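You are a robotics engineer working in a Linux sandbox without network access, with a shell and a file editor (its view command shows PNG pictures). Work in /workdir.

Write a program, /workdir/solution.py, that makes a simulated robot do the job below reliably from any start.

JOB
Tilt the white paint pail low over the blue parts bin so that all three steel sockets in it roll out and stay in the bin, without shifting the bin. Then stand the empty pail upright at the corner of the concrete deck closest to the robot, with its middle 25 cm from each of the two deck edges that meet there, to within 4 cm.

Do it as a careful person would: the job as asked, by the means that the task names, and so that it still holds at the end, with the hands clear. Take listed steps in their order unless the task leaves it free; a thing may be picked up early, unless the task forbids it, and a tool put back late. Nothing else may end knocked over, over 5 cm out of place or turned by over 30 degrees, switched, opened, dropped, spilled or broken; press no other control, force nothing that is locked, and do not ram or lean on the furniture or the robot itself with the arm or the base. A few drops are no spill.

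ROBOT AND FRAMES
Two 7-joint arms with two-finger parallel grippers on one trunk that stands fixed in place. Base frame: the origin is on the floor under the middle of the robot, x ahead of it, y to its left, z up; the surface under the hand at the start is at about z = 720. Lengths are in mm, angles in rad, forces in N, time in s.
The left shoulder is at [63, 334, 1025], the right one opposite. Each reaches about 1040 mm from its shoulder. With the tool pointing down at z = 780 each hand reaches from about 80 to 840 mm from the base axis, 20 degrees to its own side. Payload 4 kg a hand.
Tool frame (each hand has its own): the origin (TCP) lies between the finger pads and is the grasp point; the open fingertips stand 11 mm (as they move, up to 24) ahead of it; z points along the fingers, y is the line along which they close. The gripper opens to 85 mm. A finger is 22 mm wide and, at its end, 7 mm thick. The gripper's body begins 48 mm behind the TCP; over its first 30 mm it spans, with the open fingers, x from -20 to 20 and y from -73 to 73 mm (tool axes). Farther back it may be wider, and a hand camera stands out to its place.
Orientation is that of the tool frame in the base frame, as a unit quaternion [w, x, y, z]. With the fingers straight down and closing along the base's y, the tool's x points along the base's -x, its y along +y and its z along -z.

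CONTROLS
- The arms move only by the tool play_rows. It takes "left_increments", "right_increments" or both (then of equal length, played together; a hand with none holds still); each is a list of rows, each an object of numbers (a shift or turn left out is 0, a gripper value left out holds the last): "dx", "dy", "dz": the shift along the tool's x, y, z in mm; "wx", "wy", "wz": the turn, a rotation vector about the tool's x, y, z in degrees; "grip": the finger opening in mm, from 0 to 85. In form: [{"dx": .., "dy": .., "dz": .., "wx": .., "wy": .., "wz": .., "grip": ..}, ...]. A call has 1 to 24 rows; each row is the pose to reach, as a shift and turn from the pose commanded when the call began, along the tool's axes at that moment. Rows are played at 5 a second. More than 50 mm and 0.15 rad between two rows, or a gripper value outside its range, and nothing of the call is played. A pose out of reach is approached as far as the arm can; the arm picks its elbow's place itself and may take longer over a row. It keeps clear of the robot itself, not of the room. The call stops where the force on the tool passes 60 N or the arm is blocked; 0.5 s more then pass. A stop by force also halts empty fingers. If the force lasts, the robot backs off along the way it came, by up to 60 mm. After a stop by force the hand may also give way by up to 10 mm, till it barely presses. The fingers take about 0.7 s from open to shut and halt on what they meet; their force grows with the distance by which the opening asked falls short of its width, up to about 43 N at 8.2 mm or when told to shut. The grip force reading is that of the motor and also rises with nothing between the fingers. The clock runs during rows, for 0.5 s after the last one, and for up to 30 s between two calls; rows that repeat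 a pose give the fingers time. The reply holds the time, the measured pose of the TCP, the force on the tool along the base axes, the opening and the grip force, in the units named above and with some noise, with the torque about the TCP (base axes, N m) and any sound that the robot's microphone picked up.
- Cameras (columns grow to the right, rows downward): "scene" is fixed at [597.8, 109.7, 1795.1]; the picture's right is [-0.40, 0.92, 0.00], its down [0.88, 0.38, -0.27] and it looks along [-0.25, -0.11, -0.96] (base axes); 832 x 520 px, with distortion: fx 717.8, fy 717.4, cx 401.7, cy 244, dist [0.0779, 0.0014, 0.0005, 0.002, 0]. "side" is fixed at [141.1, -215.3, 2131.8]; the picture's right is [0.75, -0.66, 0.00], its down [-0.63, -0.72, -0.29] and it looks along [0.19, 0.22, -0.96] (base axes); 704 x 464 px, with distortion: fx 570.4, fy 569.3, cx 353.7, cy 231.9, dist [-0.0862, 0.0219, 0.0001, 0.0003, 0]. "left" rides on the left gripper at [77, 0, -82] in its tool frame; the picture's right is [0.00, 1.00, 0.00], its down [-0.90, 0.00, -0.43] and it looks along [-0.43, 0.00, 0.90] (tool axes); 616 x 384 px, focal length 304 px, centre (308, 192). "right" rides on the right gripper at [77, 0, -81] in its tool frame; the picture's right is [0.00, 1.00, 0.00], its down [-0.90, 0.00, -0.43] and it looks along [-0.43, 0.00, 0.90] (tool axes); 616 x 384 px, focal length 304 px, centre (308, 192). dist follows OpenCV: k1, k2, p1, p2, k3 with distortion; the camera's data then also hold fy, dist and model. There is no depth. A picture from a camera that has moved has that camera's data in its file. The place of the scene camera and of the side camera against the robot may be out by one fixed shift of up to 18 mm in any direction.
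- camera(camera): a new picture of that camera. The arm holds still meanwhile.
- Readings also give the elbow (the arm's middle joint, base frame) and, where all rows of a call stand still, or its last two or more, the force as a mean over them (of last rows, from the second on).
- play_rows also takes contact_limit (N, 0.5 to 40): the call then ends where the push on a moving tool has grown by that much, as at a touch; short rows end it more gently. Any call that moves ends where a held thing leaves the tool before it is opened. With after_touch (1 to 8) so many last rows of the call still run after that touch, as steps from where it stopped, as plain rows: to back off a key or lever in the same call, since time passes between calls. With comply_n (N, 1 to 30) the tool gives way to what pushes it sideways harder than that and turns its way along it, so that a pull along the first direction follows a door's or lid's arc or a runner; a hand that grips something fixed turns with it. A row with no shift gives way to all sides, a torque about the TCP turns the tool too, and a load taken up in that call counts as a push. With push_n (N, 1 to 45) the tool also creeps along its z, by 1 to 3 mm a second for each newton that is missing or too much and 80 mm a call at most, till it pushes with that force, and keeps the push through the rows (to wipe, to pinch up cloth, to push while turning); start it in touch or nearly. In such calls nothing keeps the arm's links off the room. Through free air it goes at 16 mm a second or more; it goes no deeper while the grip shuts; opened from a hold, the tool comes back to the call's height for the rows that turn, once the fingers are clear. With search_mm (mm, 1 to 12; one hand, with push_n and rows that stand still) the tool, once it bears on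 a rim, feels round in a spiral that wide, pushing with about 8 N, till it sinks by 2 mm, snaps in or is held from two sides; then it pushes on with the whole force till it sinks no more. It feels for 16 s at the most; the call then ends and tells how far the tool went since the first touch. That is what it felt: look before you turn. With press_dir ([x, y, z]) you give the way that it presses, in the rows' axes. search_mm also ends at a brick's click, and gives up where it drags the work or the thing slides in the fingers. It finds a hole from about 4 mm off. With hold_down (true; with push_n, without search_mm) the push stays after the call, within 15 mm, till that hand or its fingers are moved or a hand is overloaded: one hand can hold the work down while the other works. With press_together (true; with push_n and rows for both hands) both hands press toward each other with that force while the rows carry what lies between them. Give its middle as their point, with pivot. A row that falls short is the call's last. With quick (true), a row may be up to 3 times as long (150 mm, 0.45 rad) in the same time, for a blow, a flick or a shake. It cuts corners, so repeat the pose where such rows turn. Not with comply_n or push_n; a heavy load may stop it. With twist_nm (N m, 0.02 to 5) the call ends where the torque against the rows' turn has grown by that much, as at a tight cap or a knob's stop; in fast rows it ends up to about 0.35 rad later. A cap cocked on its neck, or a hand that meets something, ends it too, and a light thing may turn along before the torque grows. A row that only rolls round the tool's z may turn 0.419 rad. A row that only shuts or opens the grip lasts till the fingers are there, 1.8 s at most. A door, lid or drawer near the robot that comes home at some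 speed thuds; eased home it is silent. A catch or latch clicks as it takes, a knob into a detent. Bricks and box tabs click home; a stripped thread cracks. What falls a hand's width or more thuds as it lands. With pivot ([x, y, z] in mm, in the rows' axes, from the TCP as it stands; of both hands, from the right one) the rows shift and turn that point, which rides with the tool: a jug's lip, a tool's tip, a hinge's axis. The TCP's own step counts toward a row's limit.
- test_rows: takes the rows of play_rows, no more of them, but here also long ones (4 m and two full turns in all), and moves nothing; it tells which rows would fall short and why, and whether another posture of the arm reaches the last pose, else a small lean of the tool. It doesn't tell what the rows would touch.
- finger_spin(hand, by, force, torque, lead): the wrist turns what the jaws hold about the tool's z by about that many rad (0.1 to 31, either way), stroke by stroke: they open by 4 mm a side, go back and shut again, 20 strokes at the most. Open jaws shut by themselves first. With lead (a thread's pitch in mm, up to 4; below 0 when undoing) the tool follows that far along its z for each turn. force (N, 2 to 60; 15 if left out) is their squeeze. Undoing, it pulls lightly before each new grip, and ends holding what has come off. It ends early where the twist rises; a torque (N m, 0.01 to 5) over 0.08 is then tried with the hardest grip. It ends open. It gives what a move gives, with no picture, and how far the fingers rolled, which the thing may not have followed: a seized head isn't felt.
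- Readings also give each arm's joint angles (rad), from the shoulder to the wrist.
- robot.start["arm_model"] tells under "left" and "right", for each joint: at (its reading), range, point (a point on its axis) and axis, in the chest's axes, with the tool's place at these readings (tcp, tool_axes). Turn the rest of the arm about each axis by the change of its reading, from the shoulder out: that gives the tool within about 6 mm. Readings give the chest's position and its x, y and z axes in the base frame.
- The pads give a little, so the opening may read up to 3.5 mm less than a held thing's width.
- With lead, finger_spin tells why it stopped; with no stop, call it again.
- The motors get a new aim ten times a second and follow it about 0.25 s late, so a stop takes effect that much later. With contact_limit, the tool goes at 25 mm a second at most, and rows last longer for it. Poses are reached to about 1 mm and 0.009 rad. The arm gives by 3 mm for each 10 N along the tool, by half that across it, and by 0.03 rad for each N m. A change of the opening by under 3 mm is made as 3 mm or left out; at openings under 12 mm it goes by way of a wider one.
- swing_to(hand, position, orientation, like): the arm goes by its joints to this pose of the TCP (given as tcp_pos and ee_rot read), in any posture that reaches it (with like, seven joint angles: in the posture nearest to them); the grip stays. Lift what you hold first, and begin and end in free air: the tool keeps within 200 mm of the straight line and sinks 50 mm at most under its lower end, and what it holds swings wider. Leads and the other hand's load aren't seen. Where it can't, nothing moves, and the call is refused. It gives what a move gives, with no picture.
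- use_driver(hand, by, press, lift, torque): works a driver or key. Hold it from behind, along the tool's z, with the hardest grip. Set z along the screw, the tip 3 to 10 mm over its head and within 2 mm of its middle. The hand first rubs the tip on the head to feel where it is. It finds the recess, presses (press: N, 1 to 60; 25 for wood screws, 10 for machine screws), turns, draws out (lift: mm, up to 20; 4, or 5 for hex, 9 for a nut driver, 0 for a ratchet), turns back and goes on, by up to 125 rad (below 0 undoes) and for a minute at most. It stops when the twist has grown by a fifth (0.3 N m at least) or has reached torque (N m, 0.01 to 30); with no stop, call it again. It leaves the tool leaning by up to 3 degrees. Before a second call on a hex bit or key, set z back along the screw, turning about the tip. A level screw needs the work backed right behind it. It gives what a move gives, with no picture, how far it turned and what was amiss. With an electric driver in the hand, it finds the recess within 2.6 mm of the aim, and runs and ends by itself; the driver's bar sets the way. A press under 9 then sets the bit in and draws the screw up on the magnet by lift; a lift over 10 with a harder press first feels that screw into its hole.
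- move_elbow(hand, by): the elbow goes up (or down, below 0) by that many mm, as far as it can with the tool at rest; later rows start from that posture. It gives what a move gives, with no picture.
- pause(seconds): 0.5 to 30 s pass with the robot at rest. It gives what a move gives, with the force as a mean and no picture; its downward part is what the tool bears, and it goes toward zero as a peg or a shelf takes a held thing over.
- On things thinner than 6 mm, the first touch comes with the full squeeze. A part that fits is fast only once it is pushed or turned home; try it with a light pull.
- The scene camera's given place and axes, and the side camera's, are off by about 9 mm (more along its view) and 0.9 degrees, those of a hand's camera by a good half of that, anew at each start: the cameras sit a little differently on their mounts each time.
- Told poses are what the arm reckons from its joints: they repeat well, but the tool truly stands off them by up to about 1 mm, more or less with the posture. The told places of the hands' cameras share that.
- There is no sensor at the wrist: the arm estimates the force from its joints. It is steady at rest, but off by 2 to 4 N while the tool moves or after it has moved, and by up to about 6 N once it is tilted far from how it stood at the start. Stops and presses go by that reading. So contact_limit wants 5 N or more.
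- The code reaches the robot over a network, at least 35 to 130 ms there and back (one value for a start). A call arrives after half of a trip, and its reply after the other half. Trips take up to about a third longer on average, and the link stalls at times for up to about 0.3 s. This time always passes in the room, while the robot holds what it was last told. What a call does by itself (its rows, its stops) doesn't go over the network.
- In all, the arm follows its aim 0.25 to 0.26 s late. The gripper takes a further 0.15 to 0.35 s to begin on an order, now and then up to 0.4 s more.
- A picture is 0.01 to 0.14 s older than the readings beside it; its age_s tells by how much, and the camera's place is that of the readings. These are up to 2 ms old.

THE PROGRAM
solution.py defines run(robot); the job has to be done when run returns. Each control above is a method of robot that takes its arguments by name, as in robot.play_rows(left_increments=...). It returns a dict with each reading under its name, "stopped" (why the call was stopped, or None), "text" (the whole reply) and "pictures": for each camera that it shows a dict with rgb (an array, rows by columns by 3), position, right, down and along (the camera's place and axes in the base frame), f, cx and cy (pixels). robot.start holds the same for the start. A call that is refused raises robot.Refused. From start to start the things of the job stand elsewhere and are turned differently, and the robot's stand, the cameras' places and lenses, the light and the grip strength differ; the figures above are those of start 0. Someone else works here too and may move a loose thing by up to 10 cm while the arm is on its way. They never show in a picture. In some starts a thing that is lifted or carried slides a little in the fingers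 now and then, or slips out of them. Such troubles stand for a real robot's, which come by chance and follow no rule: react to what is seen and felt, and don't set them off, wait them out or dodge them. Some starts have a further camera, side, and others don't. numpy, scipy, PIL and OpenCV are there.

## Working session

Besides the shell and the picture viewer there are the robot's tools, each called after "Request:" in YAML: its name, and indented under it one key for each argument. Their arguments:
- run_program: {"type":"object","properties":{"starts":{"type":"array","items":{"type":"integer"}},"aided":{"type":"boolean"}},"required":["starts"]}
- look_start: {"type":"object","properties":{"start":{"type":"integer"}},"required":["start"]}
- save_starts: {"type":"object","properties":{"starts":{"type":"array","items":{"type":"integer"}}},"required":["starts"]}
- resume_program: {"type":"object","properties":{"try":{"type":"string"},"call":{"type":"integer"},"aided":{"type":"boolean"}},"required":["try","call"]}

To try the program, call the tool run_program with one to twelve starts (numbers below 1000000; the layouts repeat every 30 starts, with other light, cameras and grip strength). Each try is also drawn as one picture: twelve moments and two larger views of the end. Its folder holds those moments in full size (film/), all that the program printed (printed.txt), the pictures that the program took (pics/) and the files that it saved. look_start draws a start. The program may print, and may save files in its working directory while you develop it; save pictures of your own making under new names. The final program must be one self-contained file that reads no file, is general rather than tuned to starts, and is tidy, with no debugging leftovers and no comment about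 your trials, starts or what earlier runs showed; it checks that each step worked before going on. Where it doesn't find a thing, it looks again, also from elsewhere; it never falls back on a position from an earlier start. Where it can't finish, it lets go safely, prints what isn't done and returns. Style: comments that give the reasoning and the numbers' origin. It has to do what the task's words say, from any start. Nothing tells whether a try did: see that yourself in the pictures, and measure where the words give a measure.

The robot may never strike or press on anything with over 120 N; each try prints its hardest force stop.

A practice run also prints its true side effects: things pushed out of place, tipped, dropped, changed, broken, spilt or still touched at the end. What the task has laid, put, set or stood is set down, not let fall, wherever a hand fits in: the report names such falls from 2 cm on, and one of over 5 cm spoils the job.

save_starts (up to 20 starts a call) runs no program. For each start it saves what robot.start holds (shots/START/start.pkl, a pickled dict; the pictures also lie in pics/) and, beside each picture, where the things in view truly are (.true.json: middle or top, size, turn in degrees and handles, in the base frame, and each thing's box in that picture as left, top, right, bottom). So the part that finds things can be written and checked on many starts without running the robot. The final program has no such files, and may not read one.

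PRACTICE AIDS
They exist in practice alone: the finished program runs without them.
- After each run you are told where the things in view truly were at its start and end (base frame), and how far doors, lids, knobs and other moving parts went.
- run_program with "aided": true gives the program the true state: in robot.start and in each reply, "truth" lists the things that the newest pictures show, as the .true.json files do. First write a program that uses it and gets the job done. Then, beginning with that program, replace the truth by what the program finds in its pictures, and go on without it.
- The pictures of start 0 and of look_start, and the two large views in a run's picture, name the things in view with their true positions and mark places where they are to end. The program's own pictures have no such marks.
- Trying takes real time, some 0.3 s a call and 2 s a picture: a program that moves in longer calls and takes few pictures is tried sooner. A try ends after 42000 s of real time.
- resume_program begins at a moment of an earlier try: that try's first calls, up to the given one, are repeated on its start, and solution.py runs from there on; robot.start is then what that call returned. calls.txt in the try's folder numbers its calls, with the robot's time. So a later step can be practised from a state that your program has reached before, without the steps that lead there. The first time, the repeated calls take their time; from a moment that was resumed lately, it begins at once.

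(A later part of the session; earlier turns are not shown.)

```bash
cd /workdir && ls -la . src dev && cat src/1_base.py && cat src/2_see.py
```

```text
.:
total 44
drwxr-xr-x  8 agent agent  4096 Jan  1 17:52 .
drwxr-xr-x 22 root  root   4096 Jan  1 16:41 ..
drwxr-xr-x  2 agent agent  4096 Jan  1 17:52 dev
drwxr-xr-x  2 agent agent  4096 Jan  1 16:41 pics
drwxr-xr-x 14 agent agent  4096 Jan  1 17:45 runs
drwxr-xr-x 42 agent agent  4096 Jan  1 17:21 shots
-rw-r--r--  1 agent agent 11418 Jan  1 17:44 solution.py
drwxr-xr-x  2 agent agent  4096 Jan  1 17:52 src
drwxr-xr-x  3 agent agent  4096 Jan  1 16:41 start0

dev:
total 18568
drwxr-xr-x 2 agent agent    4096 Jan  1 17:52 .
drwxr-xr-x 8 agent agent    4096 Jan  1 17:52 ..
-rw-r--r-- 1 agent agent    2377 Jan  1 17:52 a.txt
-rw-r--r-- 1 agent agent    2349 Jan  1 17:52 b.txt
-rw-r--r-- 1 agent agent     284 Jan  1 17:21 common.py
-rw-r--r-- 1 agent agent    2146 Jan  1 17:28 e1.py
-rw-r--r-- 1 agent agent    2174 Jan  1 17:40 e2.py
-rw-r--r-- 1 agent agent    2714 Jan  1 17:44 e3.py
-rw-r--r-- 1 agent agent     951 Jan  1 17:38 geo.py
-rw-r--r-- 1 agent agent    2394 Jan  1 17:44 lib0.py
-rw-r--r-- 1 agent agent 1548848 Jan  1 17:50 m.png
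-rw-r--r-- 1 agent agent 3004964 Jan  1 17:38 m2.png
-rw-r--r-- 1 agent agent 3882957 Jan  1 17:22 m_left.png
-rw-r--r-- 1 agent agent 3776146 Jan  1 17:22 m_right.png
-rw-r--r-- 1 agent agent 3700310 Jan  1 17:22 m_scene.png
-rw-r--r-- 1 agent agent 3019009 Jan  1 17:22 m_side.png
-rw-r--r-- 1 agent agent     804 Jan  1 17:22 montage.py
-rw-r--r-- 1 agent agent    6310 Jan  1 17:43 plan0.py
-rw-r--r-- 1 agent agent     891 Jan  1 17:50 t_bail.py
-rw-r--r-- 1 agent agent    1596 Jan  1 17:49 t_geom.py
-rw-r--r-- 1 agent agent     513 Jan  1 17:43 t_plan.py
-rw-r--r-- 1 agent agent    1043 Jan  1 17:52 t_see.py

src:
total 20
drwxr-xr-x 2 agent agent 4096 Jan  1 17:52 .
drwxr-xr-x 8 agent agent 4096 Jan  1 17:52 ..
-rw-r--r-- 1 agent agent 4035 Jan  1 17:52 1_base.py
-rw-r--r-- 1 agent agent 8012 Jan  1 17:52 2_see.py
"""Pour the sockets from the paint pail into the parts bin, then stand the pail at the deck's corner.

The pail is wider than the gripper, so it is pinched by its wall, on the side away from the bail.
It is carried upright just over the deck and only tilted beside the bin, about its lip. The work
goes in rounds: look at everything, plan one pick-and-place, do it while watching the pail in the
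hand, let go. Whatever slips or is moved meanwhile is simply seen in the next round.

Lengths are in mm and angles in rad. Poses are 4 x 4 matrices, and most functions take stacks of
them. The pail's frame lies in the middle of its mouth, z out of the mouth, x toward the bail. The
bin's frame lies in the middle of its foot, x toward its high back wall.
"""
import itertools
from types import SimpleNamespace as Record

import cv2
import numpy as np
from scipy.spatial.transform import Rotation

X, Y, Z = np.eye(3)
DEG = np.pi / 180

# Given with the job.
DECK = 720.0
SOCKETS = 3
INSET = 250.0           # of the pail's middle from both deck edges

# Sizes of the things, as measured in pictures.
PAIL_H = 190.0
PAIL_R = 76.0           # of the wall at the mouth
PAIL_OUT = 81.0         # over the bead at the mouth
DARK_R, DARK_DEPTH = 73.5, 138.0    # old paint makes the inside black below this circle
BAIL_SPAN, BAIL_REACH = 87.0, 110.0  # the bail is half an ellipse ...
BAIL_PIVOT, BAIL_REST = 14.0, 10 * DEG  # ... hinged this far under the mouth, resting a bit over level
BIN_HALF = np.array([117.5, 75.0])
BIN_H, BIN_FRONT_H = 125.0, 65.0


# ---------------------------------------------------------------------------------------- geometry

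def vec(x, y, z):
    return np.stack(np.broadcast_arrays(x, y, z), -1).astype(float)


def heading(angle):
    return vec(np.cos(angle), np.sin(angle), 0)


def bearing(v):
    return np.arctan2(v[..., 1], v[..., 0])


def length(v):
    return np.linalg.norm(v, axis=-1)


def wrap(angle):
    return (angle + np.pi) % (2 * np.pi) - np.pi


def shift(by):
    by = np.asarray(by, float)
    pose = np.tile(np.eye(4), by.shape[:-1] + (1, 1))
    pose[..., :3, 3] = by
    return pose


def turn(axis, angle):
    cross = np.zeros((4, 4))
    cross[:3, :3] = np.cross(np.eye(3), axis)
    angle = np.asarray(angle, float)[..., None, None]
    return np.eye(4) + np.sin(angle) * cross + (1 - np.cos(angle)) * (cross @ cross)


def placed(position, rotation):
    pose = shift(position)
    pose[..., :3, :3] = rotation.as_matrix()
    return pose


def place(pose):
    return pose[..., :3, 3]


def carried(pose, points):
    """The points (n x 3) of a frame, as seen from outside it."""
    return points @ np.swapaxes(pose[..., :3, :3], -1, -2) + pose[..., None, :3, 3]


def turn_between(a, b):
    """Rotation vector from pose a to pose b, in a's axes."""
    return Rotation.from_matrix(np.swapaxes(a[..., :3, :3], -1, -2) @ b[..., :3, :3]).as_rotvec()


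def ring(radius, z, count):
    return radius * heading(np.arange(count) * 2 * np.pi / count) + z * Z


def grid(*axes):
    return np.array(list(itertools.product(*axes)), float)


def standing(x, y, yaw=0.0):
    """Pose of the pail upright on the deck."""
    return shift(vec(x, y, DECK + PAIL_H)) @ turn(Z, yaw)


def bail_points(raised, count=13, grown=0.0):
    along = np.linspace(-np.pi / 2, np.pi / 2, count)
    flat = vec((BAIL_REACH + grown) * np.cos(along), (BAIL_SPAN + grown) * np.sin(along), 0)
    return carried(shift(-BAIL_PIVOT * Z) @ turn(Y, -np.asarray(raised)), flat)


def climb(score, start, steps, halvings=3):
    """Pattern search for the highest score; score takes a stack of parameter rows."""
    best, steps = np.array(start, float), np.array(steps, float)
    moves = grid(*[(0, -1, 1)] * len(best))
    for _ in range(60):
        scores = score(best + moves * steps)
        k = np.argmax(scores)
        best = best + moves[k] * steps
        if k == 0:
            if halvings == 0:
                break
            steps, halvings = steps / 2, halvings - 1
    return best, scores[k]


# ------------------------------------------------------------------------------------------ seeing

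class View:
    """One picture with its camera. Colours are compared as ratios, since the exposure varies."""

    def __init__(self, picture):
        self.eye = np.array(picture["position"], float)
        self.axes = np.array([picture["right"], picture["down"], picture["along"]], float)
        self.focal = np.array([picture["f"], picture.get("fy", picture["f"])])
        self.centre = np.array([picture["cx"], picture["cy"]])
        self.dist = np.array(picture.get("dist", np.zeros(5)), float)
        self.rgb = cv2.GaussianBlur(np.asarray(picture["rgb"], np.float32), (0, 0), 0.8)
        red, green, blue = np.moveaxis(np.log(self.rgb + 8), -1, 0)    # 8: the grain in the dark
        self.light = np.log(self.rgb.mean(-1) + 8)
        self.warmth = (red + green) / 2 - blue
        # The bin has far more blue than red, and unlike the pail's teal label also than green.
        self.blue = (blue - red > 0.3) & (blue - green > 0.2)

    def project(self, points):
        """Pixels of the points; NaN behind the camera."""
        local = (points - self.eye) @ self.axes.T
        depth = np.where(local[..., 2] > 1, local[..., 2], np.nan)
        x, y = local[..., 0] / depth, local[..., 1] / depth
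        k1, k2, p1, p2, k3 = self.dist
        r2 = x * x + y * y
        gain = 1 + r2 * (k1 + r2 * (k2 + r2 * k3))
        return self.centre + self.focal * np.stack(
            [x * gain + 2 * p1 * x * y + p2 * (r2 + 2 * x * x),
             y * gain + 2 * p2 * x * y + p1 * (r2 + 2 * y * y)], -1)

    def on_level(self, pixels, z):
        """Where the pixels' rays meet the level z."""
        flat = ((np.reshape(pixels, (-1, 1, 2)) - self.centre) / self.focal).astype(float)
        flat = cv2.undistortPoints(flat, np.eye(3), self.dist)[:, 0]
        rays = np.c_[flat, np.ones(len(flat))] @ self.axes
        return self.eye + rays * ((z - self.eye[2]) / rays[:, 2:])

    def sample(self, image, points):
        """The image's values at the points; NaN out of the picture."""
        pixels = np.nan_to_num(self.project(points), nan=-9).clip(-9, 9999).astype(np.float32)
        rows = pixels.reshape(-1, pixels.shape[-2], 2)
        values = cv2.remap(image.astype(np.float32), rows, None, cv2.INTER_LINEAR, borderValue=np.nan)
        return values.reshape(pixels.shape[:-1])

    def covered(self, faces):
        """Mask of the pixels that these convex faces cover."""
        mask = np.zeros(self.light.shape, np.uint8)
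        for corners in np.nan_to_num(self.project(np.asarray(faces))).clip(-9999, 9999):
            cv2.fillConvexPoly(mask, cv2.convexHull(np.round(corners * 16).astype(np.int32)), 1, shift=4)
        return mask

    def pixel_size(self, point):
        return float((point - self.eye) @ self.axes[2] / self.focal[0])


def disc(radius):
    return cv2.getStructuringElement(cv2.MORPH_ELLIPSE, (2 * int(round(radius)) + 1,) * 2)


def blobs(mask):
    """The pixels (column, row) of each connected patch, largest first."""
    count, labels = cv2.connectedComponents(mask.astype(np.uint8))
    return sorted((np.argwhere(labels == k)[:, ::-1] for k in range(1, count)), key=len, reverse=True)


def pail_match(view, poses, blur=1.5, count=72):
    """How well the black inside of a pail in each pose fits the picture, from 0 to 1.

    A white pail shows poorly on concrete, but its black patch is plain in any light. The patch is
    bounded by the paint's upper edge where that is seen through the mouth, and elsewhere by the
    mouth's near edge. Brightness is compared blur pixels to both sides of this outline.
    """
    eye = carried(np.linalg.inv(poses), view.eye[None])
    edges = (DARK_R, -DARK_DEPTH), (PAIL_R, 0.0)
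    total, weight = 0.0, 0.0
    for (radius, z), (other_radius, other_z) in (edges, edges[::-1]):
        points = ring(radius, z, count)
        crossing = eye + (points - eye) * (other_z - eye[..., 2:]) / (z - eye[..., 2:])
        bounds = (length(crossing[..., :2]) < other_radius) & (eye[..., 2] > 0)
        reach = length(points - eye)
        step = ring(1, 0, count) * (blur * reach / view.focal[0])[..., None]
        outer, inner = (view.sample(view.light, carried(poses, points + way * step)) for way in (1, -1))
        share = bounds / reach      # near parts of the outline are longer in the picture
        total = total + (share * np.nan_to_num(np.tanh((outer - inner) / 0.6))).sum(-1)
        weight = weight + share.sum(-1)
    # A sliver of outline proves little, so count at least 60 % of a full circle.
    return total / np.maximum(weight, 0.6 * count / length(eye[..., 0, :] + DARK_DEPTH * Z))


def find_standing_pail(view, low, high):
    """(x, y) of the upright pail between these bounds, or None."""
    spots = grid(np.arange(low[0], high[0], 9), np.arange(low[1], high[1], 9))
    coarse = 7 / view.pixel_size(view.on_level(view.centre, DECK)[0])
    rough = pail_match(view, standing(*spots.T), coarse, 24)
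    fits = [climb(lambda p: pail_match(view, standing(*p.T), 2.5), spots[k], (3, 3))
            for k in np.argsort(-rough)[:8]]
    spot, match = max(fits, key=lambda fit: fit[1])
    return spot if match > 0.6 else None    # the pail gives about 0.9, other dark things under 0.5


def find_bail(view, spot):
    """Direction of the bail and its angle over level: the best thin line along its half ellipse."""
    tries = grid(np.arange(0, 360, 4) * DEG, np.r_[BAIL_REST, np.arange(15, 91, 5) * DEG])
    poses = standing(*spot, tries[:, 0])
    line = view.light - cv2.medianBlur(view.light, 5) + cv2.morphologyEx(view.light, cv2.MORPH_TOPHAT, disc(4))
    best = np.zeros(len(tries))
    for grown in np.arange(-4, 4.1, 2):
        wire = bail_points(tries[:, 1], 41, grown)[:, 6:-6]     # near the lugs it merges with the bead
        points = np.einsum("nij,nkj->nki", poses[:, :3, :3], wire) + place(poses)[:, None]
        off_rim = np.abs(length(view.on_level(view.project(points), DECK + PAIL_H)[:, :2] - spot) - PAIL_R) > 9
        strength = np.nan_to_num(view.sample(line, points)).clip(0, 0.2) * off_rim.reshape(len(tries), -1)
        best = np.maximum(best, strength.mean(-1))
    return tries[np.argmax(best)], best


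def bin_faces(pose):
    """The bin's three high walls, its low front and its floor."""
    corners = vec(*(np.array([[-1, -1], [1, -1], [1, 1], [-1, 1]]) * BIN_HALF).T, 0)
    faces = [[a, b, b + top * Z, a + top * Z] for a, b, top in
             zip(corners, np.roll(corners, -1, 0), (BIN_H, BIN_H, BIN_H, BIN_FRONT_H))]
    return carried(pose, np.array(faces + [corners]))


def bin_pose(x, y, yaw):
    return shift(vec(x, y, DECK)) @ turn(Z, yaw)


def find_bin(view):
    """The pose in which the bin's outline best covers a blue patch, or None."""
    fits = []
    for pixels in blobs(cv2.morphologyEx(view.blue.astype(np.uint8), cv2.MORPH_OPEN, disc(1)))[:3]:
        middle = view.on_level(pixels.mean(0), DECK + BIN_H / 2)[0]
        if len(pixels) * view.pixel_size(middle) ** 2 < BIN_HALF.prod():    # a quarter of its foot
            continue
        patch = np.zeros(view.light.shape, np.float32)
        patch[pixels[:, 1], pixels[:, 0]] = 1
        patch = cv2.GaussianBlur(patch, (0, 0), 2)

        def overlap(rows):
            masks = (view.covered(bin_faces(bin_pose(*row))) for row in rows)
            sums = np.array([(cv2.mean(patch, mask)[0], cv2.countNonZero(mask)) for mask in masks])
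            both = sums.prod(-1)
            return both / (sums[:, 1] + len(pixels) - both)

        yaws = grid(middle[:1], middle[1:2], np.arange(0, 180, 15) * DEG)
        first = yaws[np.argmax(overlap(yaws))]
        # Only the notch over the low front tells the two ends apart, so both are tried.
        fits += [climb(overlap, first + (0, 0, flip), (8, 8, 4 * DEG)) for flip in (0, np.pi)]
    best, match = max(fits, key=lambda fit: fit[1], default=(None, 0))
    return (bin_pose(*best) if match > 0.6 else None), match
```

```bash
cd /workdir && cat dev/lib0.py dev/plan0.py dev/e3.py dev/t_see.py dev/common.py dev/geo.py dev/montage.py
```

```text
import numpy as np, cv2, pickle
from scipy.spatial.transform import Rotation as Rot
def pose(R,p):
    T=np.eye(4);T[:3,:3]=R;T[:3,3]=p;return T
def rot(axis,deg):
    a=np.array(axis,float);return Rot.from_rotvec(a/np.linalg.norm(a)*np.radians(deg)).as_matrix()
DOWN=np.diag([-1.,1,-1])
class Bot:
    def __init__(s,robot):
        s.r=robot;s.last=robot.start;s.n=0
    def T(s,h):
        q=s.last[h+'_ee_rot'];return pose(Rot.from_quat([q[1],q[2],q[3],q[0]]).as_matrix(),s.last[h+'_tcp_pos'])
    def rows(s,h,Ts,grip=None):
        I=np.linalg.inv(s.T(h));out=[]
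        for T in Ts:
            D=I@T;w=np.degrees(Rot.from_matrix(D[:3,:3]).as_rotvec())
            r=dict(dx=D[0,3],dy=D[1,3],dz=D[2,3],wx=w[0],wy=w[1],wz=w[2])
            r={k:float(v) for k,v in r.items()}
            if grip is not None:r['grip']=grip
            out.append(r)
        return out
    def play(s,h,Ts,grip=None,**k):
        for i in range(0,len(Ts),24):
            s.last=s.r.play_rows(**{h+'_increments':s.rows(h,Ts[i:i+24],grip)},**k)
            if s.last['stopped']: return False
        return True
    def line(s,A,B,mm=40,deg=7):
        w=Rot.from_matrix(A[:3,:3].T@B[:3,:3]).as_rotvec()
        n=max(1,int(np.ceil(max(np.linalg.norm(B[:3,3]-A[:3,3])/mm,np.degrees(np.linalg.norm(w))/deg))))
        return [pose(A[:3,:3]@Rot.from_rotvec(w*t).as_matrix(),A[:3,3]*(1-t)+B[:3,3]*t) for t in np.arange(1,n+1)/n]
    def go(s,h,B,mm=40,deg=7,grip=None,**k):
        return s.play(h,s.line(s.T(h),B,mm,deg),grip,**k)
    def grip(s,h,g,n=5):
        s.last=s.r.play_rows(**{h+'_increments':[{'grip':g}]*n})
    def pic(s,c,name=None):
        r=s.r.camera(camera=c);s.last={**s.last,**r};s.n+=1
        pickle.dump({k:v for k,v in s.last.items()},open(f'{name or s.n}_{c}.pkl','wb'))
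        return r['pictures'][c]
    def show(s,h,tag=''):
        l=s.last
        print(tag,'t',l['time'],'p',l[h+'_tcp_pos'],'F',l[h+'_wrist_force'],'M',l[h+'_torque'],'w',l[h+'_gripper_width'],l[h+'_finger_force'],'q',l[h+'_joint angles'],'el',l[h+'_elbow'])
        for t in l.get('truth',[]) if isinstance(l.get('truth',[]),list) else l['truth'].get('things',[]):
            if t['name']!='deck end':print('     ',t['name'],t.get('centre'),t.get('yaw'),t.get('tilt'),t.get('now'),t.get('axis'))
def truth(r):
    t=r['truth'];t=t if isinstance(t,list) else t['things']
    return {x['name']:x for x in t}
import itertools
import numpy as np
from scipy.spatial.transform import Rotation as Rot
DECK=720.;PAIL_H=190.;PAIL_R=76.;BIN=(117.5,75.,125.)
def turn(axis,a):
    """Rotation matrices about one fixed axis, for any array of angles."""
    k=np.cross(np.eye(3),np.asarray(axis,float)/np.linalg.norm(axis))
    a=np.asarray(a,float)[...,None,None]
    return np.eye(3)+np.sin(a)*k+(1-np.cos(a))*(k@k)
def frame(R=np.eye(3),p=(0,0,0)):
    R=np.asarray(R);p=np.asarray(p,float)
    T=np.zeros(np.broadcast_shapes(R.shape[:-2],p.shape[:-1])+(4,4));T[...,:3,:3]=R;T[...,:3,3]=p;T[...,3,3]=1;return T
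def app(T,X): return X@np.swapaxes(T[...,:3,:3],-1,-2)+T[...,None,:3,3]
X,Y,Z=np.eye(3)
wrap=lambda a:(a+np.pi)%(2*np.pi)-np.pi
class Arm:
    def __init__(s,start,h):
        m=start['arm_model'][h];c=np.array(start['chest position'])
        s.at=np.array(m['at']);s.lim=np.array(m['range']);s.pt=np.array(m['point'])+c
        s.ax=np.array(m['axis']);s.ax/=np.linalg.norm(s.ax,axis=1)[:,None]
        s.tool=frame(Rot.from_matrix(np.array(m['tool_axes']).T).as_matrix(),np.array(m['tcp'])+c)
    def fk(s,q):
        T=np.tile(np.eye(4),(len(q),1,1));P=[];A=[]
        for j in range(7):
            P.append(T[:,:3,:3]@s.pt[j]+T[:,:3,3]);A.append(T[:,:3,:3]@s.ax[j])
            R=turn(s.ax[j],q[:,j]-s.at[j]);T=T@frame(R,s.pt[j]-R@s.pt[j])
        return T@s.tool,np.stack(P,1),np.stack(A,1)
    def ik(s,q,G,n=3,soft=0.03):
        mid=s.lim.mean(1);half=(s.lim[:,1]-s.lim[:,0])/2
        for i in range(n+1):
            T,P,A=s.fk(q)
            e=np.c_[(G[:,:3,3]-T[:,:3,3])/300,Rot.from_matrix(G[:,:3,:3]@T[:,:3,:3].transpose(0,2,1)).as_rotvec()]
            if i==n:return q,np.linalg.norm(e,axis=1)*300,P
            J=np.concatenate([np.cross(A,T[:,None,:3,3]-P)/300,A],2).transpose(0,2,1)
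            Ji=J.transpose(0,2,1)@np.linalg.inv(J@J.transpose(0,2,1)+1e-3*np.eye(6))
            u=(q-mid)/half
            pull=-soft*(u*[0,0,2,0,0,0,0]+4*u**7)
            dq=(Ji@e[...,None])[...,0]+pull-(Ji@J@pull[...,None])[...,0]
            dq/=np.maximum(1,np.abs(dq).max(1,keepdims=True)/0.4)
            q=np.clip(q+dq,s.lim[:,0],s.lim[:,1])
def grasp(side,lean,depth):
    R=turn(Z,np.where(side>0,0,np.pi))@np.array([[0,1.,0],[1,0,0],[0,0,-1]])@turn(Y,lean)
    return frame(R,[PAIL_R,0,-depth])
def ring(r,z,n=24):
    a=np.arange(n)*2*np.pi/n;return np.c_[r*np.cos(a),r*np.sin(a),np.full(n,z)]
PAILPTS=np.vstack([ring(82,0),ring(80,-45,16),ring(77,-90,16),ring(75,-140,16),ring(73,-190,16)])
HAND=np.array([[0,0,0,20],[0,0,-60,45],[0,0,-120,45],[0,0,-180,48],[0,0,-240,48],[0,0,-310,55],[77,0,-95,35],[55,0,-175,48]],float)
def pailpose(lipdir,theta,lipaz,lip):
    R=turn(Z,lipdir)@turn(Y,theta)@turn(Z,-lipaz)
    l=np.stack([np.cos(lipaz),np.sin(lipaz),0*lipaz],-1)*PAIL_R
    return frame(R,lip-(R@l[...,None])[...,0])
def bindist(Pts,binT):
    L=app(np.linalg.inv(binT),Pts)
    d=np.abs(L-[0,0,BIN[2]/2])-[BIN[0],BIN[1],BIN[2]/2]
    return np.linalg.norm(np.maximum(d,0),axis=-1)+np.minimum(d.max(-1),0)
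def robotdist(Pts):
    d=np.minimum(np.hypot(Pts[...,0]+60,Pts[...,1])-30,np.hypot(Pts[...,0]-60,np.abs(Pts[...,1])-330)-60+np.maximum(Pts[...,2]-1090,0))
    return np.minimum(d,Pts[...,2]-np.where(Pts[...,0]<190,740,DECK))
PHIS=[135,160,180,200]
def plan(arms,pail,bail,binT,goal,lean=40,depth=14,tilt=128,lipz=DECK+150,verbose=False):
    res=[]
    back=np.arctan2(binT[1,0],binT[0,0])
    for h,arm in arms.items():
        C=np.array(list(itertools.product([1,-1],range(-60,61,30),PHIS,range(-180,180,20),[0,1])),float)
        side=C[:,0];az=bail+np.pi+np.radians(C[:,1]);lipaz=side*np.radians(C[:,2]);d=back+np.radians(C[:,3]);N=len(C)
        G=grasp(side,np.radians(lean),depth)
        lip0=np.array([*pail,DECK+PAIL_H])+PAIL_R*np.c_[np.cos(az+lipaz),np.sin(az+lipaz),np.zeros(N)]
        d0=az+lipaz;dd=wrap(d-d0)
        setback=45+10*np.cos(np.radians(C[:,3]))
        lip1=binT[:3,3]-setback[:,None]*np.c_[np.cos(d),np.sin(d),np.zeros(N)];lip1[:,2]=lipz
        W=[];tag=[]
        for dz in (70,0,80,160): W.append(pailpose(d0,0,lipaz,lip0+dz*Z));tag.append('lift')
        for t in np.linspace(0,1,17)[1:]:
            th=np.radians(80)*t;l=lip0*(1-t)+lip1*t;l[:,2]=lipz+PAIL_H*np.cos(th)+10*(1-t)
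            W.append(pailpose(d0+dd*t,th,lipaz,l));tag.append('carry')
        for th in np.radians(np.linspace(90,tilt,6)): W.append(pailpose(d0+dd,th,lipaz,lip1));tag.append('pour')
        T0=W[0]@G
        sh=arm.pt[1];wr=app(T0,np.array([[0,0,-310.]]))[:,0]-sh
        q=np.tile([0,.4,0,1.6,0,1.1,0],(N,1))
        # seed: arm in the plane of the wrist, then the roll joint wrapped
        q[:,0]=0;_,P,_=arm.fk(q[:1]);a0=np.arctan2(*(P[0,5]-sh)[1::-1]);q[:,0]=wrap(np.arctan2(wr[:,1],wr[:,0])-a0)*arm.ax[0,2]
        lim=arm.lim.copy();arm.lim[[4,6]]=[-20,20]
        q,err,P=arm.ik(q,T0,25);arm.lim=lim
        q+=C[:,4:5]*np.array([0,0,0,0,np.pi,0,np.pi]);q[:,5]*=1-2*C[:,4];q=wrap(q)
        q,err,P=arm.ik(q,T0,5);q0=q.copy()
        worst=err.copy();margin=np.full(N,9.);clear=np.full(N,999.);jump=np.zeros(N);Q=[];rclear=np.full(N,999.)
        for Pp,tg in zip(W,tag):
            T=Pp@G;qn,err,P=arm.ik(q,T)
            if tg!='lift':jump=np.maximum(jump,np.abs(qn-q).max(1))
            q=qn;Q.append(q);worst=np.maximum(worst,err)
            m=np.minimum(q-arm.lim[:,0],arm.lim[:,1]-q);m[:,3]-=np.where(q[:,3]<1,.35,0)
            margin=np.minimum(margin,m.min(1))
            H=app(T,HAND[:,:3])
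            clear=np.minimum(clear,(bindist(H,binT)-HAND[:,3]).min(1))
            rclear=np.minimum(rclear,(robotdist(H)-HAND[:,3]).min(1))
            if tg!='lift':rclear=np.minimum(rclear,robotdist(app(Pp,PAILPTS)).min(1))
        ok=(worst<3)&(margin>.1)&(clear>15)&(rclear>30)&(jump<.5)
        pen={0:0,20:.15,180:.4,160:.55,90:.9}
        for i in np.where(ok)[0]:
            sc=min(margin[i],.45)*2+min(clear[i],45)/60-.4*abs(C[i,3])/180-abs(C[i,1])/400-abs(dd[i])*.08-jump[i]*.5
            res.append(dict(sc=sc,h=h,C=C[i],margin=margin[i],clear=clear[i],rclear=rclear[i],jump=jump[i],dd=np.degrees(dd[i]),q0=q0[i],Q=np.array([x[i] for x in Q]),W=np.array([w[i] for w in W]),G=G[i],lipaz=lipaz[i],tag=tag))
    return sorted(res,key=lambda r:-r['sc'])
def binframe(t):
    return frame(turn(Z,np.radians(t['yaw']+90)),[*t['centre'][:2],DECK])
def run(robot):
    log=open('log.txt','w')
    def say(*a): print(*a,file=log,flush=True)
    import builtins
    b=Bot(robot);t=truth(robot.start)
    arms={h:Arm(robot.start,h) for h in ('right','left')}
    p=np.array(t['paint pail']['centre'][:2]);binT=binframe(t['parts bin'])
    r=plan(arms,p,np.radians(48.8),binT,None,lean=0,depth=26,tilt=120)[0]
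    h=r['h'];o='left' if h=='right' else 'right';sg=1 if o=='left' else -1
    say('plan',h,r['C'],r['sc'],p,t['parts bin']['centre'])
    b.go(o,pose(rot([0,0,1],sg*60)@DOWN,[300,sg*600,1150]))
    Ts=list(r['W']@r['G'])
    T=Ts[0].copy();T[2,3]+=50;q=Rot.from_matrix(T[:3,:3]).as_quat()
    b.last=robot.swing_to(hand=h,position=T[:3,3].tolist(),orientation=[q[3],q[0],q[1],q[2]],like=r['q0'].tolist())
    def st(tag,k,scene=False):
        if 'heard' in b.last['text']:say([x for x in b.last['text'].split('\n') if 'heard' in x])
        if b.last['stopped']:say('STOPPED',b.last['stopped'])
        b.pic(h,tag);t=truth(b.last)
        if scene:b.pic('scene',tag);t={**truth(b.last),**t}
        l=b.last;P=t.get('paint pail',{})
        loc=np.round(app(np.linalg.inv(b.T(h)),np.array([P.get('centre',[0,0,0])]))[0])
        say(tag,l['time'],'w',l[h+'_gripper_width'],l[h+'_finger_force'],'F',l[h+'_wrist_force'][2],'P',P.get('centre'),'tilt',P.get('tilt'),'inh',loc,'B',t.get('parts bin',{}).get('centre'),'e',np.round(np.linalg.norm(b.T(h)[:3,3]-Ts[k][:3,3]),1),
          'dq',np.round(np.abs(np.array(l[h+'_joint angles'])-r['Q'][k]).max(),1),[np.round(app(np.linalg.inv(binT),np.array([v['centre']]))[0]).astype(int).tolist() for n,v in sorted(t.items()) if 'socket' in n] if k>19 else '')
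        return t
    b.go(h,Ts[0],grip=40);t=st('pre',0,True)
    if np.linalg.norm(np.array(t['paint pail']['centre'][:2])-p)>5:
        say('PAIL MOVED',t);return
    say(robot.test_rows(**{h+'_increments':b.rows(h,Ts[1:4]+Ts[5:20:2]+Ts[20:])})['text'])
    b.go(h,Ts[1],mm=15);b.grip(h,0);st('c',1)
    b.go(h,Ts[2],mm=15);st('l',2)
    k0=2
    for k in (7,13,19,21,23,24,25):
        path=[];A=b.T(h)
        for j in range(k0+1,k+1):path+=b.line(A,Ts[j],25,5 if k<20 else 2 if k<22 else .35);A=Ts[j]
        b.play(h,path);k0=k
        t=st(f'k{k}',k,k in(19,25))
        if b.last[h+'_gripper_width']<1.5 or b.last['stopped']: say('LOST');st('lost',k,True);return
        if k==19 and np.linalg.norm(np.array(t.get('parts bin',{}).get('centre',binT[:3,3])[:2])-binT[:2,3])>5: say('BIN MOVED');return
    path=[];A=b.T(h)
    for j in range(24,1,-1):path+=b.line(A,Ts[j],30,6);A=Ts[j]
    b.play(h,path);st('back',2)
    T=Ts[1].copy();T[2,3]+=12;b.go(h,T,mm=20);T[2,3]-=22;b.go(h,T,mm=3,contact_limit=6)
    b.grip(h,40);b.go(h,Ts[0]);st('end',0)
from common import *
import time,sys
exec(open('../src/1_base.py').read()+open('../src/2_see.py').read())
for s in range(int(sys.argv[1]),40,2):
    d,t=load(s);o=f'{s:2d}'
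    P=np.array(t['paint pail']['centre'][:2]);B=t['parts bin']
    for cam in ('scene','right','left'):
        v=View(d['pictures'][cam]);t0=time.time()
        p=find_standing_pail(v,(100,-700),(1000,800));o+=f' | {cam[0]} '
        if p is not None:
            o+=f'P{np.round(p-P).astype(int)} {pail_match(v,standing(*p)[None],2.5)[0]:.2f}'
            if cam=='right':
                (a,e),sc=find_bail(v,p);tr=grid(np.arange(0,360,4)*DEG,np.arange(17));far=np.abs(wrap(tr[:,0]-48.8*DEG))>.5
                o+=f' bail {a/DEG:.0f} {e/DEG:.0f} {sc.max():.3f}/{sc[far].max():.3f}'
        else:o+='P None'
        if cam!='right':
            b,m=find_bin(v)
            o+=f" B{np.round(b[:2,3]-B['centre'][:2]).astype(int)} {wrap(bearing(b[:3,0])-(B['yaw']+90)*DEG)/DEG:.0f} {m:.2f}" if b is not None else f' B None {m:.2f}'
    print(o,f'{time.time()-t0:.1f}s')
import pickle, json, glob, numpy as np, cv2
def load(s):
    d=pickle.load(open(f'/workdir/shots/{s}/start.pkl','rb'))
    th={}
    for f in glob.glob(f'/workdir/shots/{s}/pics/*.true.json'):
        for t in json.load(open(f))['things']:
            th[t['name']]=t
    return d,th
from montage import *
def axes(p): return np.array([p['right'],p['down'],p['along']],float)
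def K(p): return np.array([[p['f'],0,p['cx']],[0,p.get('fy',p['f']),p['cy']],[0,0,1.]])
def proj(p,X):
    c=(np.atleast_2d(X)-p['position'])@axes(p).T
    return cv2.projectPoints(c,np.zeros(3),np.zeros(3),K(p),np.array(p.get('dist',[0]*5),float))[0][:,0]
def back(p,uv,z):
    n=cv2.undistortPoints(np.array(uv,float).reshape(-1,1,2),K(p),np.array(p.get('dist',[0]*5),float))[:,0]
    d=np.c_[n,np.ones(len(n))]@axes(p)
    return p['position']+d*((z-p['position'][2])/d[:,2])[:,None]
def ortho(p,z,x0,x1,y0,y1,s):
    xs=np.arange(x1,x0,-s);ys=np.arange(y1,y0,-s)
    X,Y=np.meshgrid(xs,ys,indexing='ij')
    uv=proj(p,np.c_[X.ravel(),Y.ravel(),np.full(X.size,z)]).astype(np.float32).reshape(*X.shape,2)
    return cv2.remap(p['rgb'],uv[...,0],uv[...,1],cv2.INTER_LINEAR)
def pk(f):
    d=pickle.load(open(f,'rb'));return d,list(d['pictures'].values())[0]
from common import *
import sys
def montage(ims, cols, w=None):
    if w: ims=[cv2.resize(i,(w,int(i.shape[0]*w/i.shape[1])),interpolation=cv2.INTER_AREA) for i in ims]
    H=max(i.shape[0] for i in ims); W=max(i.shape[1] for i in ims)
    rows=(len(ims)+cols-1)//cols
    o=np.zeros((rows*H,cols*W,3),np.uint8)
    for k,i in enumerate(ims):
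        r,c=divmod(k,cols); o[r*H:r*H+i.shape[0],c*W:c*W+i.shape[1]]=i
    return o
if __name__=='__main__':
    for cam in ['scene','right','left','side']:
        ims=[]
        for s in range(1,17):
            d,t=load(s)
            if cam not in d['pictures']: continue
            i=d['pictures'][cam]['rgb'][:,:,::-1].copy()
            cv2.putText(i,str(s),(10,30),0,1,(0,0,255),2); ims.append(i)
        cv2.imwrite(f'm_{cam}.png',montage(ims,4,480))
```

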